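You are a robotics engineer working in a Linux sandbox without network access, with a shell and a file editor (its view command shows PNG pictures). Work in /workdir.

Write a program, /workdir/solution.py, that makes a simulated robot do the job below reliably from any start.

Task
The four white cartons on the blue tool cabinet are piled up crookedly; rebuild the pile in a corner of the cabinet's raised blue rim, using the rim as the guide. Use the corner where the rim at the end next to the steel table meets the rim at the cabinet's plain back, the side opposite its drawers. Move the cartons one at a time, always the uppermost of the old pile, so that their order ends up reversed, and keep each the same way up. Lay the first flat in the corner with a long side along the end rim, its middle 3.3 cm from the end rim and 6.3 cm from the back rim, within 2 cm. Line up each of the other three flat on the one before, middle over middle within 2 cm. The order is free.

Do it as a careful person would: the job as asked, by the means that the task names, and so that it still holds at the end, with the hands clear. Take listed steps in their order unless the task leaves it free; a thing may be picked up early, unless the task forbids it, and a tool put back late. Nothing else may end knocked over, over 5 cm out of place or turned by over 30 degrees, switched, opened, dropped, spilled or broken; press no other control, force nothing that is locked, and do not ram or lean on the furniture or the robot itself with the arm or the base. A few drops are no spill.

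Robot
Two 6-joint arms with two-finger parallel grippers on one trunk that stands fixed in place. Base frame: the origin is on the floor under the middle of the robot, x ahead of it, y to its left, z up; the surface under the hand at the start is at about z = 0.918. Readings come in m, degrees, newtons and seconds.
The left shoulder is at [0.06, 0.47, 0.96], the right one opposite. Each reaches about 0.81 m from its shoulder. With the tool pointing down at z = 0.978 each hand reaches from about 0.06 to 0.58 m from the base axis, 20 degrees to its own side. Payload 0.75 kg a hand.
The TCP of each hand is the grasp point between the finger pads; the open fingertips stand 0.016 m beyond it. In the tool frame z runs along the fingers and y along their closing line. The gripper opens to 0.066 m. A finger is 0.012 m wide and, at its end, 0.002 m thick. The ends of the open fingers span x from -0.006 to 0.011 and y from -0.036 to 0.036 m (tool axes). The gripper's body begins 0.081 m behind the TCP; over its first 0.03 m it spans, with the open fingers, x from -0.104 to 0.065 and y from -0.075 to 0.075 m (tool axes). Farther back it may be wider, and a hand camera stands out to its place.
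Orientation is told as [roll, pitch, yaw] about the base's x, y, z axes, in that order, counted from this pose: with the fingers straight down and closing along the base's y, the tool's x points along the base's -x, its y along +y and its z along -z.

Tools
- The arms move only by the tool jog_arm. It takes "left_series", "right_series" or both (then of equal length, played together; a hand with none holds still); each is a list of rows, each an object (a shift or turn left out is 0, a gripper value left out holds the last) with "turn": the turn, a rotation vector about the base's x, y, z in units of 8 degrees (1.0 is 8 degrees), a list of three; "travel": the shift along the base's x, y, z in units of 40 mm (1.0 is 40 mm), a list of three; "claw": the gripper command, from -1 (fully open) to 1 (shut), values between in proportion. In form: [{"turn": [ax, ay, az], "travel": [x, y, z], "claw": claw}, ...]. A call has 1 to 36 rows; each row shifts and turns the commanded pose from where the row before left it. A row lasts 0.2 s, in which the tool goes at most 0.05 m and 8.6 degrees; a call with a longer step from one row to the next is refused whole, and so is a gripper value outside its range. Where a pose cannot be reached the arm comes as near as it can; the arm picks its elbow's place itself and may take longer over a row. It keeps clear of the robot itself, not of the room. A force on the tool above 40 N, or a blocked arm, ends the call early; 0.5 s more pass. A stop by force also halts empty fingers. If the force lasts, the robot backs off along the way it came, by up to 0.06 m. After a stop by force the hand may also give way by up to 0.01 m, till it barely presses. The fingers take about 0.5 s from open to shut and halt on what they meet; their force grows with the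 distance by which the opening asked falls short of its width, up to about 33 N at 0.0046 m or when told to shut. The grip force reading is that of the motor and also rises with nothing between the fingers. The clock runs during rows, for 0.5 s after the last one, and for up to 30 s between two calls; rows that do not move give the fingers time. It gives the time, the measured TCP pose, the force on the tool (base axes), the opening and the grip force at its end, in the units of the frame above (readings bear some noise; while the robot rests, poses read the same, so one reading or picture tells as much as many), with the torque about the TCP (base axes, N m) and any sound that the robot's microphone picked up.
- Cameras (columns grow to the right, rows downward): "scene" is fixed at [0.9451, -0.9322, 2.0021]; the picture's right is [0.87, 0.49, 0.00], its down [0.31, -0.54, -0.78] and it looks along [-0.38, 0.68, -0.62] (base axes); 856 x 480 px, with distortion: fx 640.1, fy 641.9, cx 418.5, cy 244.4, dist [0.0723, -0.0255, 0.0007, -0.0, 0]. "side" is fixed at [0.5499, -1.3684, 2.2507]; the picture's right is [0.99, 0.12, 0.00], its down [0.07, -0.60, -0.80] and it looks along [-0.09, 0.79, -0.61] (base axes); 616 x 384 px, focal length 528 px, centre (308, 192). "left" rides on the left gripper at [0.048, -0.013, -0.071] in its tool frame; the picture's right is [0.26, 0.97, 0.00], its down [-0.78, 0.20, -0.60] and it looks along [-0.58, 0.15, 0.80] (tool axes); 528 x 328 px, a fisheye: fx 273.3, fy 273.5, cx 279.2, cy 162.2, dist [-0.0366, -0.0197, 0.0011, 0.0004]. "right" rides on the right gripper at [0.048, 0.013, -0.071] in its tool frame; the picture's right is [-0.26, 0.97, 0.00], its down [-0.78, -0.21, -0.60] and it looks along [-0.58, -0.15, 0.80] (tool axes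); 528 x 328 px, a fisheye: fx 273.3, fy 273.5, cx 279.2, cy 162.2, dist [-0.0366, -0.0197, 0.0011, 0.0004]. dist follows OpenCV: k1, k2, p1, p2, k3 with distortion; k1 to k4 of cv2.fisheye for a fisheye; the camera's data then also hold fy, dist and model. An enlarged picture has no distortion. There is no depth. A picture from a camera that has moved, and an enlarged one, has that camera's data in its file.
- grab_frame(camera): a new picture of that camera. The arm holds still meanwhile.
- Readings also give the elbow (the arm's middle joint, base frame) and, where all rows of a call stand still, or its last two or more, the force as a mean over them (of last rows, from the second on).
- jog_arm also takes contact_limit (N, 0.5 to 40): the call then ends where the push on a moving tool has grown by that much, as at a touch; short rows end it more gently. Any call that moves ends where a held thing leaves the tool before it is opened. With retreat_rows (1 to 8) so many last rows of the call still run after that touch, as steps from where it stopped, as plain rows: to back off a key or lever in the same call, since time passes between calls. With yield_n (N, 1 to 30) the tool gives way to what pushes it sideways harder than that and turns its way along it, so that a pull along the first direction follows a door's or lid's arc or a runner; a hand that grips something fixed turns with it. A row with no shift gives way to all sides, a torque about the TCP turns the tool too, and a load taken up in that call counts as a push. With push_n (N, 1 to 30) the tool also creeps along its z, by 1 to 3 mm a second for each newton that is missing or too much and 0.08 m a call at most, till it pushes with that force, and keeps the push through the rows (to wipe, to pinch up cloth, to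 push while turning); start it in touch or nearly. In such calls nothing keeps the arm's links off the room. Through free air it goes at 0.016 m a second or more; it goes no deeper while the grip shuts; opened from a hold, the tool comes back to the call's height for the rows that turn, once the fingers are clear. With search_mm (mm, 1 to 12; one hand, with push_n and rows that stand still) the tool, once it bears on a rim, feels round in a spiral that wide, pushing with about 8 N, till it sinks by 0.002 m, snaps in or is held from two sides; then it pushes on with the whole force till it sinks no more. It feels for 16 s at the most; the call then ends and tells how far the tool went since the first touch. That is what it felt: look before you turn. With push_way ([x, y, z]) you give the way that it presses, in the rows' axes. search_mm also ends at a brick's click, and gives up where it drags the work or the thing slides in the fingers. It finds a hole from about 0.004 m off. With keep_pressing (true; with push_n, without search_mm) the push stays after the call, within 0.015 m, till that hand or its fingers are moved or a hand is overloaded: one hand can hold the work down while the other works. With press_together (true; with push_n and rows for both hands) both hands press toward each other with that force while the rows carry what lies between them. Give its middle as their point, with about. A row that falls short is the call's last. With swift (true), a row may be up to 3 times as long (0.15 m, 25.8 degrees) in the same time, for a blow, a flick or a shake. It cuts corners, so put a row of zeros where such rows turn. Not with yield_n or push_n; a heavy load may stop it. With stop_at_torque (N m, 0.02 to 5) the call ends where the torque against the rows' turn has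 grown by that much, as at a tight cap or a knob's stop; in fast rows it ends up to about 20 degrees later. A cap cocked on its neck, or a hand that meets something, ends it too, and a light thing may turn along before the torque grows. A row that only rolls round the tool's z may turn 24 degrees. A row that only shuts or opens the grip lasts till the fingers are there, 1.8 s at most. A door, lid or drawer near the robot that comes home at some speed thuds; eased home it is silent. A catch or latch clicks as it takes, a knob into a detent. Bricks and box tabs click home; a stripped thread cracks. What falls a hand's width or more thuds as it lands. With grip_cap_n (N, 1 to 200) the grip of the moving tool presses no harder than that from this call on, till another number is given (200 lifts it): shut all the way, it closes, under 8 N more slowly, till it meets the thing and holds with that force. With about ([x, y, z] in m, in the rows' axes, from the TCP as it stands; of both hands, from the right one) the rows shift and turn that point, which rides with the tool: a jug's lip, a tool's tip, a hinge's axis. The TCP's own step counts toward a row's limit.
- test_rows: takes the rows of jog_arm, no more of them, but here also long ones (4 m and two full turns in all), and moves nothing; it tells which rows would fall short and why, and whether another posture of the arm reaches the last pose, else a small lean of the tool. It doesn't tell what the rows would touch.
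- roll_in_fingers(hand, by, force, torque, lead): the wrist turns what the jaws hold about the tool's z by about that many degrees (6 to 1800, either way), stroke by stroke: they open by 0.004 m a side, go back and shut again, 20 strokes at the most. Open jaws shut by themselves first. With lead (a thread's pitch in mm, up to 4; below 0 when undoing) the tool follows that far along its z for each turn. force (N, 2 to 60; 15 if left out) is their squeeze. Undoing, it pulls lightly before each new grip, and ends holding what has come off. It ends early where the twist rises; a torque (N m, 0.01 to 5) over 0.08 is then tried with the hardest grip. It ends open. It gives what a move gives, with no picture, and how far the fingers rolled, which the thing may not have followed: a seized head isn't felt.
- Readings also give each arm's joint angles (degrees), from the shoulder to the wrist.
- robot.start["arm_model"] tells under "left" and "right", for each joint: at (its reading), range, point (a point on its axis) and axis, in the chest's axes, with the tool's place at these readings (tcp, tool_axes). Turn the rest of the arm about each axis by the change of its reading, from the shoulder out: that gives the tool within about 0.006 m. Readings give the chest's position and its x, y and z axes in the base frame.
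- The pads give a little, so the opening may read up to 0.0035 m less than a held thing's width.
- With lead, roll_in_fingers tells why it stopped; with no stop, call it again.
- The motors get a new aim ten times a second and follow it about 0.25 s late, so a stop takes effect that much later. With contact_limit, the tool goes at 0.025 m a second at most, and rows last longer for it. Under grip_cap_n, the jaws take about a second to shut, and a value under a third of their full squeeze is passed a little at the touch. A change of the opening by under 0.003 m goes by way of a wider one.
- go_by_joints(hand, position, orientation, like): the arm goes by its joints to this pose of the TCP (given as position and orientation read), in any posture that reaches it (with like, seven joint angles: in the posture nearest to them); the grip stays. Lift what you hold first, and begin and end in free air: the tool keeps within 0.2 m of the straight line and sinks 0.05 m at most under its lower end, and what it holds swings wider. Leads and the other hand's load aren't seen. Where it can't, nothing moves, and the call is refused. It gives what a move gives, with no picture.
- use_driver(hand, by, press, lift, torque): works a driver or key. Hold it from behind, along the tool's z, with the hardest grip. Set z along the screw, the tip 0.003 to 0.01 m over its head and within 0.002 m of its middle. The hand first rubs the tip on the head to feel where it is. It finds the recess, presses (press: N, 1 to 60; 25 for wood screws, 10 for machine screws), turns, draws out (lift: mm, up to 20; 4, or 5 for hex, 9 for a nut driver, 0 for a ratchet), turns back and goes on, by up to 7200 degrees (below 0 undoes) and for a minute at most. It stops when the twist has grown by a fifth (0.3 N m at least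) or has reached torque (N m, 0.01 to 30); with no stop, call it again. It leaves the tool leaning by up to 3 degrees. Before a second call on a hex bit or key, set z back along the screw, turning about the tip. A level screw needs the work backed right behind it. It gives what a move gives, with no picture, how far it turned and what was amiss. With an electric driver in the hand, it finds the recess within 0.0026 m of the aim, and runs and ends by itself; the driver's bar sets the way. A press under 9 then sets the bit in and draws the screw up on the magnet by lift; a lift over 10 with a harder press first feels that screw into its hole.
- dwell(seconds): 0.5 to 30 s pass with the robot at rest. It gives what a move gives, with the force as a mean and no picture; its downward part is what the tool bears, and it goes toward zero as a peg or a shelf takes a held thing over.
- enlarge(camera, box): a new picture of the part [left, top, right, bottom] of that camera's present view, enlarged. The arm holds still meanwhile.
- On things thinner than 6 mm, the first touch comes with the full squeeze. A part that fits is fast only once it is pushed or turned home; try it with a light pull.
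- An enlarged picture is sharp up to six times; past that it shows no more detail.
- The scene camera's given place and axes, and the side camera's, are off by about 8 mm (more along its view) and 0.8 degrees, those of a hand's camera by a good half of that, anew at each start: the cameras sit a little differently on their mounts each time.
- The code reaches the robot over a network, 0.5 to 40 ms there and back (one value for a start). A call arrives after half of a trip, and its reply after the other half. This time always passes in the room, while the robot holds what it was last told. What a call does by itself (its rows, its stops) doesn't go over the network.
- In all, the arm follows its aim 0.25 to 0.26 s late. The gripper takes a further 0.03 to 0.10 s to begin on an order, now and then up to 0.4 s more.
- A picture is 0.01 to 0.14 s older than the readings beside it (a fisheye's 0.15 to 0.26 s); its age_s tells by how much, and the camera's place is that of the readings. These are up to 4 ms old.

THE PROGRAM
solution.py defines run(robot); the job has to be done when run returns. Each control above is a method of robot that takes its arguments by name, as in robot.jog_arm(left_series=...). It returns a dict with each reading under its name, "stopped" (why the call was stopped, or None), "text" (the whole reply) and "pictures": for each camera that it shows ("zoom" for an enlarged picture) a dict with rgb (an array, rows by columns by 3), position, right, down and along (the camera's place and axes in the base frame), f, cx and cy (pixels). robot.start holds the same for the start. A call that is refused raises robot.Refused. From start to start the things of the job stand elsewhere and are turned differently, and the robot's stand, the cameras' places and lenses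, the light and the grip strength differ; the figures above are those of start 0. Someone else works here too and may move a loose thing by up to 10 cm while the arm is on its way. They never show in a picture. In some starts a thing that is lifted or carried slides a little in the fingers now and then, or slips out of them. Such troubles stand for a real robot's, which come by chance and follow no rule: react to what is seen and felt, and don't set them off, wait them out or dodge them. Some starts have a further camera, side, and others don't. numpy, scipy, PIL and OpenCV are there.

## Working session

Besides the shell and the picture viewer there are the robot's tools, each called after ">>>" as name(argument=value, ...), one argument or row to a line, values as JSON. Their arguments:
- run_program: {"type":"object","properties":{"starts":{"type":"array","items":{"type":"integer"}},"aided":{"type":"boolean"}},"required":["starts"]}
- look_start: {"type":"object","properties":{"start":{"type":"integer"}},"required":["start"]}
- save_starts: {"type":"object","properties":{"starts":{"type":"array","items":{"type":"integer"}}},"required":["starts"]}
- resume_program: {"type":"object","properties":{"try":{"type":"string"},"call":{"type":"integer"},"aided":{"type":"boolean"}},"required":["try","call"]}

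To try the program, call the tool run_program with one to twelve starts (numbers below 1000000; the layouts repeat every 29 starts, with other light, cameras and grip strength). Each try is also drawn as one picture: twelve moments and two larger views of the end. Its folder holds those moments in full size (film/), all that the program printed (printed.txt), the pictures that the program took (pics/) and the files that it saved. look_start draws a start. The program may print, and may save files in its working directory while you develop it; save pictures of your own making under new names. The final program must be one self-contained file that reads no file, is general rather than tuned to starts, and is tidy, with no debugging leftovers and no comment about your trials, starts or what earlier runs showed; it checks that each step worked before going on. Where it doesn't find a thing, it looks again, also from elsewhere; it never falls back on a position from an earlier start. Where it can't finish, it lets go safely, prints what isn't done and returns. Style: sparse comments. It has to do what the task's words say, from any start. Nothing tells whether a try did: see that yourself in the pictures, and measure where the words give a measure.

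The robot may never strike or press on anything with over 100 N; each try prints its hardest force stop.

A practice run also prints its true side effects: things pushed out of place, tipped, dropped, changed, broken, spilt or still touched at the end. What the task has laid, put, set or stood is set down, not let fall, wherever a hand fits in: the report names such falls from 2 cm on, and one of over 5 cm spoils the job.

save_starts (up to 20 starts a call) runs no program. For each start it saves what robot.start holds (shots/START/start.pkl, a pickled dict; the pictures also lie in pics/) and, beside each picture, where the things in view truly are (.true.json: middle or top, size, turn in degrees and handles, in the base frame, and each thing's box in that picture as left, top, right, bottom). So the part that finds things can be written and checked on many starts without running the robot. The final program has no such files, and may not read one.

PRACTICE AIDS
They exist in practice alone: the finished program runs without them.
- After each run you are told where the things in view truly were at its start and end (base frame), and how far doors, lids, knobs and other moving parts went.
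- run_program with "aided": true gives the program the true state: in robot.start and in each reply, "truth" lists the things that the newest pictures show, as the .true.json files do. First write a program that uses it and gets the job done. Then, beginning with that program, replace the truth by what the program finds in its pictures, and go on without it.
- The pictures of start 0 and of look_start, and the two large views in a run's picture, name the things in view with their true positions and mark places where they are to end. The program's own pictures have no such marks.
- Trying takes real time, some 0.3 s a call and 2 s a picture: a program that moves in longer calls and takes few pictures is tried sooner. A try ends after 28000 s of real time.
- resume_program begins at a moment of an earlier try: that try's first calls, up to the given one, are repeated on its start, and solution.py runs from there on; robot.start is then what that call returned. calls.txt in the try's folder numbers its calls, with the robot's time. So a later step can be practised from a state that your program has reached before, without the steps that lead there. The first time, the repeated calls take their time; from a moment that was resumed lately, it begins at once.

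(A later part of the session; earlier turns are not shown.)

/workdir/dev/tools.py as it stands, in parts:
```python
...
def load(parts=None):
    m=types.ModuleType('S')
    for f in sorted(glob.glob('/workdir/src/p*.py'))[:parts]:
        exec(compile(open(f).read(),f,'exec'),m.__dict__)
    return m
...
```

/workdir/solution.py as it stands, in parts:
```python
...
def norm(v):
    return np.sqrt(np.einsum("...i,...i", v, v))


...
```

>>> run_program(
  starts=[401,402,403,404,405],
  aided=false,
)

```text
start 401: the program ran to its end; ended at 361 s after 247 calls; force stops 0; side effects: none; picture: runs/032_start401/film.png
truly, at the start (base frame, m): white carton middle [0.495, 0.176, 1.03], turned -95.0 degrees; tool cabinet top top [0.5, 0.23, 0.89], turned 90.0 degrees; white carton middle [0.485, 0.181, 0.99], turned -74.0 degrees; white carton middle [0.496, 0.176, 0.95], turned -108.0 degrees; white carton middle [0.49, 0.176, 0.91], turned -90.0 degrees; spray cleaner trigger middle [0.34, -0.457, 1.143], turned to -0.0 degrees (shut 0.0, open 20.0); spray cleaner middle [0.34, -0.42, 1.053], turned 90.0 degrees; drain jug middle [0.49, -0.41, 0.99], turned 90.0 degrees; ink pad middle [0.335, -0.65, 0.926], turned 90.0 degrees; sponge middle [0.495, -0.575, 0.934]; rubber stamp middle [0.34, -0.78, 0.957], turned 90.0 degrees; batch record pad middle [0.485, -0.73, 0.921], turned 90.0 degrees
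truly, at the end (base frame, m): white carton middle [0.342, -0.072, 0.91], turned -90.0 degrees; tool cabinet top top [0.5, 0.23, 0.89], turned 90.0 degrees; white carton middle [0.344, -0.069, 0.95], turned -90.0 degrees; white carton middle [0.344, -0.067, 0.99], turned -90.0 degrees; white carton middle [0.342, -0.071, 1.03], turned -89.0 degrees; spray cleaner trigger middle [0.34, -0.457, 1.143], turned to -0.0 degrees (shut 0.0, open 20.0); spray cleaner middle [0.34, -0.42, 1.053], turned 90.0 degrees; drain jug middle [0.49, -0.41, 0.99], turned 90.0 degrees; ink pad middle [0.335, -0.65, 0.926], turned 90.0 degrees
truly, parts that move: spray cleaner trigger turns from 0 (shut) to 20 (open) degrees: -0 at the start, -0 to -0 on the way, -0 at the end; top tool cabinet drawer slides from 0 (shut) to 375 (open) mm: 0 at the start, 0 to 0 on the way, 0 at the end; second tool cabinet drawer slides from 0 (shut) to 375 (open) mm: 0 at the start, 0 to 0 on the way, 0 at the end; third tool cabinet drawer slides from 0 (shut) to 375 (open) mm: 0 at the start, 0 to 0 on the way, 0 at the end; fourth tool cabinet drawer slides from 0 (shut) to 375 (open) mm: 0 at the start, 0 to 0 on the way, 0 at the end
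Looking again, since a carton is not where it was.
Looking again, since a move ended early (stopped in row 13 (right hand): the held thing left the tool; the commanded pose is now the measured one).
Done: the four cartons are piled in the corner.

start 402: the program ran to its end; ended at 590 s after 389 calls; force stops 0; side effects: none; picture: runs/032_start402/film.png
truly, at the start (base frame, m): white carton middle [0.495, 0.123, 1.03], turned -95.0 degrees; tool cabinet top top [0.5, 0.18, 0.89], turned 90.0 degrees; white carton middle [0.485, 0.128, 0.99], turned -74.0 degrees; white carton middle [0.496, 0.123, 0.95], turned -108.0 degrees; white carton middle [0.49, 0.123, 0.91], turned -90.0 degrees; spray cleaner trigger middle [0.34, -0.507, 1.143], turned to -0.0 degrees (shut 0.0, open 20.0); spray cleaner middle [0.34, -0.47, 1.053], turned 90.0 degrees; drain jug middle [0.49, -0.46, 0.99], turned 90.0 degrees; ink pad middle [0.335, -0.7, 0.926], turned 90.0 degrees; sponge middle [0.495, -0.625, 0.934]; rubber stamp middle [0.34, -0.83, 0.957], turned 90.0 degrees; batch record pad middle [0.485, -0.78, 0.921], turned 90.0 degrees
truly, at the end (base frame, m): white carton middle [0.341, -0.118, 0.91], turned -90.0 degrees; tool cabinet top top [0.5, 0.18, 0.89], turned 90.0 degrees; white carton middle [0.343, -0.117, 0.95], turned -90.0 degrees; white carton middle [0.341, -0.12, 0.99], turned 90.0 degrees; white carton middle [0.342, -0.119, 1.03], turned -89.0 degrees; spray cleaner trigger middle [0.34, -0.507, 1.143], turned to -0.0 degrees (shut 0.0, open 20.0); spray cleaner middle [0.34, -0.47, 1.053], turned 90.0 degrees; drain jug middle [0.49, -0.46, 0.99], turned 90.0 degrees
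truly, parts that move: spray cleaner trigger turns from 0 (shut) to 20 (open) degrees: -0 at the start, -0 to -0 on the way, -0 at the end; top tool cabinet drawer slides from 0 (shut) to 375 (open) mm: 0 at the start, 0 to 0 on the way, 0 at the end; second tool cabinet drawer slides from 0 (shut) to 375 (open) mm: 0 at the start, 0 to 0 on the way, 0 at the end; third tool cabinet drawer slides from 0 (shut) to 375 (open) mm: 0 at the start, 0 to 0 on the way, 0 at the end; fourth tool cabinet drawer slides from 0 (shut) to 375 (open) mm: 0 at the start, 0 to 0 on the way, 0 at the end
Looking again, since a move ended early (stopped in row 9 (left hand): the held thing left the tool; the commanded pose is now the measured one).
Looking again, since a move ended early (stopped in row 8 (left hand): the held thing left the tool; the commanded pose is now the measured one).
Looking again, since the carton hung by its edge.
Looking again, since a move ended early (stopped in row 11 (right hand): the held thing left the tool; the commanded pose is now the measured one).
Done: the four cartons are piled in the corner.

start 403: the program ran to its end; ended at 358 s after 269 calls; force stops 0; side effects: none; picture: runs/032_start403/film.png
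truly, at the start (base frame, m): white carton middle [0.613, -0.01, 1.03], turned -95.0 degrees; tool cabinet top top [0.5, 0.13, 0.89], turned 90.0 degrees; white carton middle [0.603, -0.005, 0.99], turned -74.0 degrees; white carton middle [0.614, -0.01, 0.95], turned -108.0 degrees; white carton middle [0.608, -0.01, 0.91], turned -90.0 degrees; spray cleaner middle [0.34, -0.52, 1.053], turned 90.0 degrees; spray cleaner trigger middle [0.34, -0.557, 1.143], turned to -0.0 degrees (shut 0.0, open 20.0); drain jug middle [0.49, -0.51, 0.99], turned 90.0 degrees
truly, at the end (base frame, m): white carton middle [0.34, -0.172, 0.91], turned -90.0 degrees; tool cabinet top top [0.5, 0.13, 0.89], turned 90.0 degrees; white carton middle [0.343, -0.17, 0.95], turned -89.0 degrees; white carton middle [0.342, -0.169, 0.99], turned 90.0 degrees; white carton middle [0.342, -0.168, 1.03], turned -89.0 degrees; spray cleaner trigger middle [0.34, -0.557, 1.143], turned to -0.0 degrees (shut 0.0, open 20.0); spray cleaner middle [0.34, -0.52, 1.053], turned 90.0 degrees; drain jug middle [0.49, -0.51, 0.99], turned 90.0 degrees
truly, parts that move: spray cleaner trigger turns from 0 (shut) to 20 (open) degrees: -0 at the start, -0 to -0 on the way, -0 at the end; top tool cabinet drawer slides from 0 (shut) to 375 (open) mm: 0 at the start, 0 to 0 on the way, 0 at the end; second tool cabinet drawer slides from 0 (shut) to 375 (open) mm: 0 at the start, 0 to 0 on the way, 0 at the end; third tool cabinet drawer slides from 0 (shut) to 375 (open) mm: 0 at the start, 0 to 0 on the way, 0 at the end; fourth tool cabinet drawer slides from 0 (shut) to 375 (open) mm: 0 at the start, 0 to 0 on the way, 0 at the end
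Looking again, since a carton is not where it was.
Done: the four cartons are piled in the corner.

start 404: the program ran to its end; ended at 266 s after 215 calls; force stops 0; side effects: none; picture: runs/032_start404/film.png
truly, at the start (base frame, m): white carton middle [0.545, 0.0, 1.03], turned -95.0 degrees; tool cabinet top top [0.55, 0.18, 0.89], turned 90.0 degrees; white carton middle [0.535, 0.005, 0.99], turned -74.0 degrees; white carton middle [0.546, 0.0, 0.95], turned -108.0 degrees; white carton middle [0.54, 0.0, 0.91], turned -90.0 degrees; spray cleaner middle [0.39, -0.47, 1.053], turned 90.0 degrees; spray cleaner trigger middle [0.39, -0.507, 1.143], turned to -0.0 degrees (shut 0.0, open 20.0)
truly, at the end (base frame, m): white carton middle [0.39, -0.119, 0.91], turned -90.0 degrees; tool cabinet top top [0.55, 0.18, 0.89], turned 90.0 degrees; white carton middle [0.393, -0.117, 0.95], turned -90.0 degrees; white carton middle [0.393, -0.119, 0.99], turned 91.0 degrees; white carton middle [0.393, -0.12, 1.03], turned -90.0 degrees; spray cleaner trigger middle [0.39, -0.507, 1.143], turned to -0.0 degrees (shut 0.0, open 20.0); spray cleaner middle [0.39, -0.47, 1.053], turned 90.0 degrees
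truly, parts that move: spray cleaner trigger turns from 0 (shut) to 20 (open) degrees: -0 at the start, -0 to -0 on the way, -0 at the end; top tool cabinet drawer slides from 0 (shut) to 375 (open) mm: 0 at the start, 0 to 0 on the way, 0 at the end; second tool cabinet drawer slides from 0 (shut) to 375 (open) mm: 0 at the start, 0 to 0 on the way, 0 at the end; third tool cabinet drawer slides from 0 (shut) to 375 (open) mm: 0 at the start, 0 to 0 on the way, 0 at the end; fourth tool cabinet drawer slides from 0 (shut) to 375 (open) mm: 0 at the start, 0 to 0 on the way, 0 at the end
Done: the four cartons are piled in the corner.

start 405: the program ran to its end; ended at 359 s after 285 calls; force stops 0; side effects: none; picture: runs/032_start405/film.png
truly, at the start (base frame, m): white carton middle [0.495, 0.079, 1.03], turned -95.0 degrees; tool cabinet top top [0.5, 0.18, 0.89], turned 90.0 degrees; white carton middle [0.485, 0.084, 0.99], turned -74.0 degrees; white carton middle [0.496, 0.079, 0.95], turned -108.0 degrees; white carton middle [0.49, 0.079, 0.91], turned -90.0 degrees; spray cleaner trigger middle [0.34, -0.507, 1.143], turned to -0.0 degrees (shut 0.0, open 20.0); spray cleaner middle [0.34, -0.47, 1.053], turned 90.0 degrees; drain jug middle [0.49, -0.46, 0.99], turned 90.0 degrees; ink pad middle [0.335, -0.7, 0.926], turned 90.0 degrees; sponge middle [0.495, -0.625, 0.934]; rubber stamp middle [0.34, -0.83, 0.957], turned 90.0 degrees; batch record pad middle [0.485, -0.78, 0.921], turned 90.0 degrees
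truly, at the end (base frame, m): white carton middle [0.34, -0.121, 0.91], turned 90.0 degrees; tool cabinet top top [0.5, 0.18, 0.89], turned 90.0 degrees; white carton middle [0.343, -0.118, 0.95], turned -89.0 degrees; white carton middle [0.343, -0.116, 0.99], turned 91.0 degrees; white carton middle [0.343, -0.12, 1.03], turned -89.0 degrees; spray cleaner trigger middle [0.34, -0.507, 1.143], turned to -0.0 degrees (shut 0.0, open 20.0); spray cleaner middle [0.34, -0.47, 1.053], turned 90.0 degrees; drain jug middle [0.49, -0.46, 0.99], turned 90.0 degrees
truly, parts that move: spray cleaner trigger turns from 0 (shut) to 20 (open) degrees: -0 at the start, -0 to -0 on the way, -0 at the end; top tool cabinet drawer slides from 0 (shut) to 375 (open) mm: 0 at the start, 0 to 0 on the way, 0 at the end; second tool cabinet drawer slides from 0 (shut) to 375 (open) mm: 0 at the start, 0 to 0 on the way, 0 at the end
Done: the four cartons are piled in the corner.
```

```bash
cd /workdir && cat > dev/_m4.py <<'E'
import glob,json,numpy as np
from PIL import Image,ImageDraw
D={389:((.5,.33),[(.341,.032),(.342,.034),(.345,.032),(.343,.032)]),
390:((.5,.23),[(.341,-.071),(.341,-.067),(.342,-.069),(.341,-.067)]),
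391:((.5,.28),[(.341,-.022),(.343,-.017),(.343,-.017),(.343,-.019)]),
392:((.5,.43),[(.341,.129),(.341,.134),(.342,.13),(.341,.138)]),
393:((.55,.23),[(.391,-.07),(.393,-.068),(.393,-.071),(.392,-.071)]),
394:((.5,.33),[(.343,.029),(.343,.031),(.342,.035),(.341,.033)]),
395:((.5,.13),[(.34,-.167),(.344,-.166),(.343,-.169),(.343,-.168)]),
396:((.5,.18),[(.341,-.118),(.344,-.117),(.342,-.117),(.343,-.119)]),
397:((.5,.23),[(.341,-.071),(.344,-.07),(.342,-.071),(.341,-.07)]),
398:((.5,.28),[(.34,-.02),(.341,-.018),(.341,-.018),(.34,-.015)]),
399:((.5,.28),[(.342,-.02),(.343,-.019),(.344,-.019),(.343,-.019)]),
400:((.55,.28),[(.39,-.02),(.392,-.019),(.393,-.019),(.393,-.019)]),
401:((.5,.23),[(.342,-.072),(.344,-.069),(.344,-.067),(.342,-.071)]),
402:((.5,.18),[(.341,-.118),(.343,-.117),(.341,-.12),(.342,-.119)]),
403:((.5,.13),[(.34,-.172),(.343,-.17),(.342,-.169),(.342,-.168)]),
404:((.55,.18),[(.39,-.119),(.393,-.117),(.393,-.119),(.393,-.12)]),
405:((.5,.18),[(.34,-.121),(.343,-.118),(.343,-.116),(.343,-.12)])}
def crop(f,c,r=0.11):
    j=json.load(open(f[:-4]+'.json')); im=Image.open(f)
    d=np.array(c)-j['position']; z=d@j['along']; u=j['cx']+j['f']*(d@j['right'])/z; v=j['cy']+j['f']*(d@j['down'])/z; h=j['f']*r/z
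    return im.crop((int(u-h),int(v-h),int(u+h),int(v+h))).resize((260,260),Image.LANCZOS)
out=Image.new('RGB',(1560,780)); a=b=0
for i,(s,(c,p)) in enumerate(D.items()):
    p=np.array(p); a=max(a,np.linalg.norm(p[0]-np.array(c)-[-.157,-.297])); b=max(b,np.linalg.norm(np.diff(p,axis=0),axis=1).max())
    cams={}
    for f in sorted(glob.glob('runs/03[12]_start%d/pics/*zoom.png'%s)):
        cams.setdefault(tuple(np.round(json.load(open(f[:-4]+'.json'))['position'],2)),[]).append(f)
    im=crop(list(cams.values())[0][-1],(c[0]-.157,c[1]-.297,.97)); ImageDraw.Draw(im).text((4,4),str(s),fill='red'); out.paste(im,(i%6*260,i//6*260))
out.save('view/end031.png'); print('worst first %.1f mm, worst step %.1f mm'%(a*1000,b*1000))
E
python3 dev/_m4.py
for k in "left the tool" "hung by its edge" "not where it was\|has moved" "passed its limit"; do echo "$k: lines $(cat runs/03[012]_*/printed.txt | grep -c "$k"), tries $(grep -l "$k" runs/03[012]_*/printed.txt | wc -l)"; done; grep -L "^Done" runs/03[012]_*/printed.txt; md5sum solution.py runs/03[012]_*/solution.py | cut -c1-32 | sort | uniq -c
```

```text
worst first 5.8 mm, worst step 8.1 mm
left the tool: lines 14, tries 7
hung by its edge: lines 3, tries 3
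not where it was\|has moved: lines 5, tries 5
passed its limit: lines 2, tries 1
     30 5b8d704d0eb93279a83fccfc73a64f5b
```

View /workdir/view/end031.png

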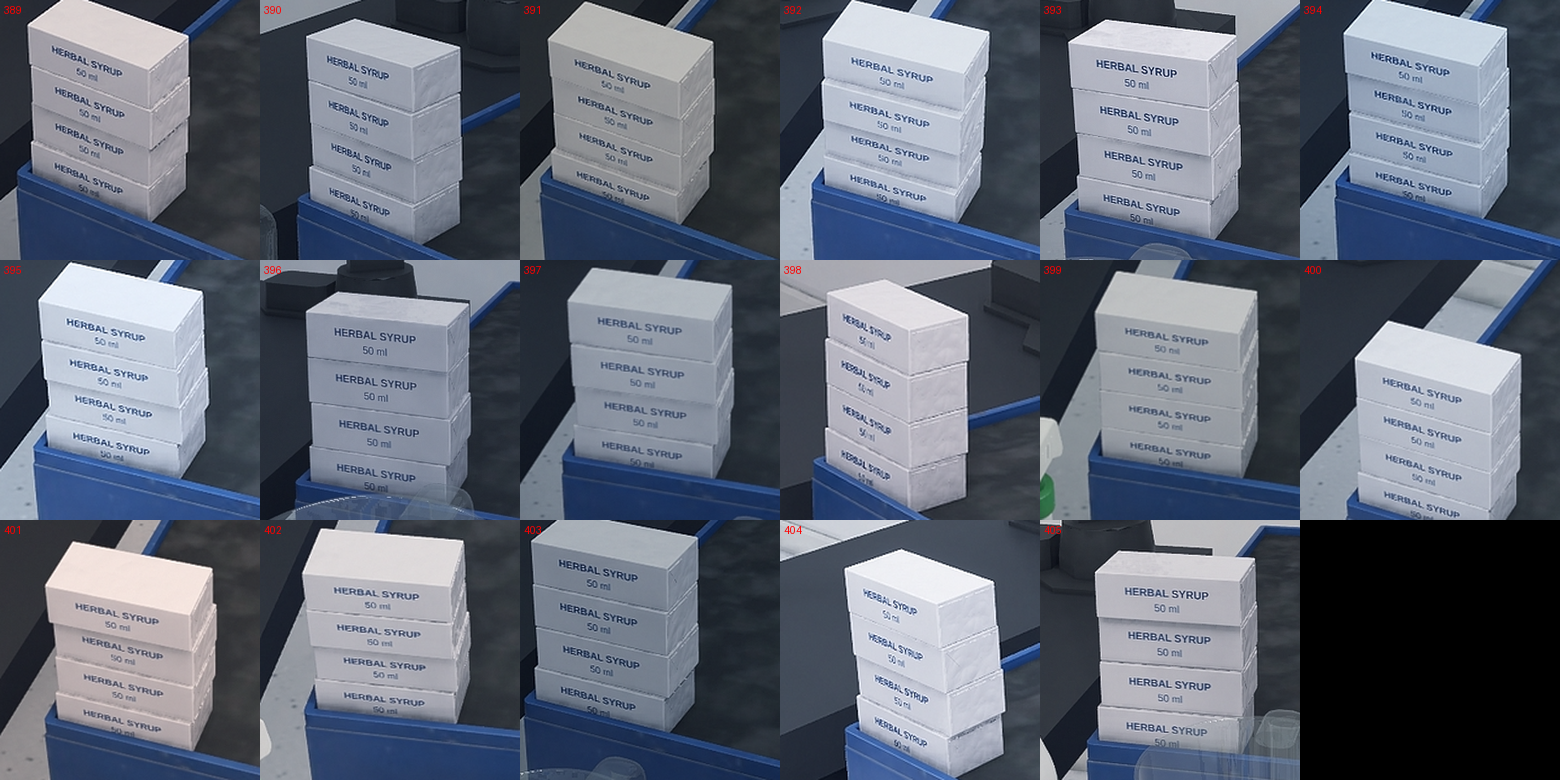

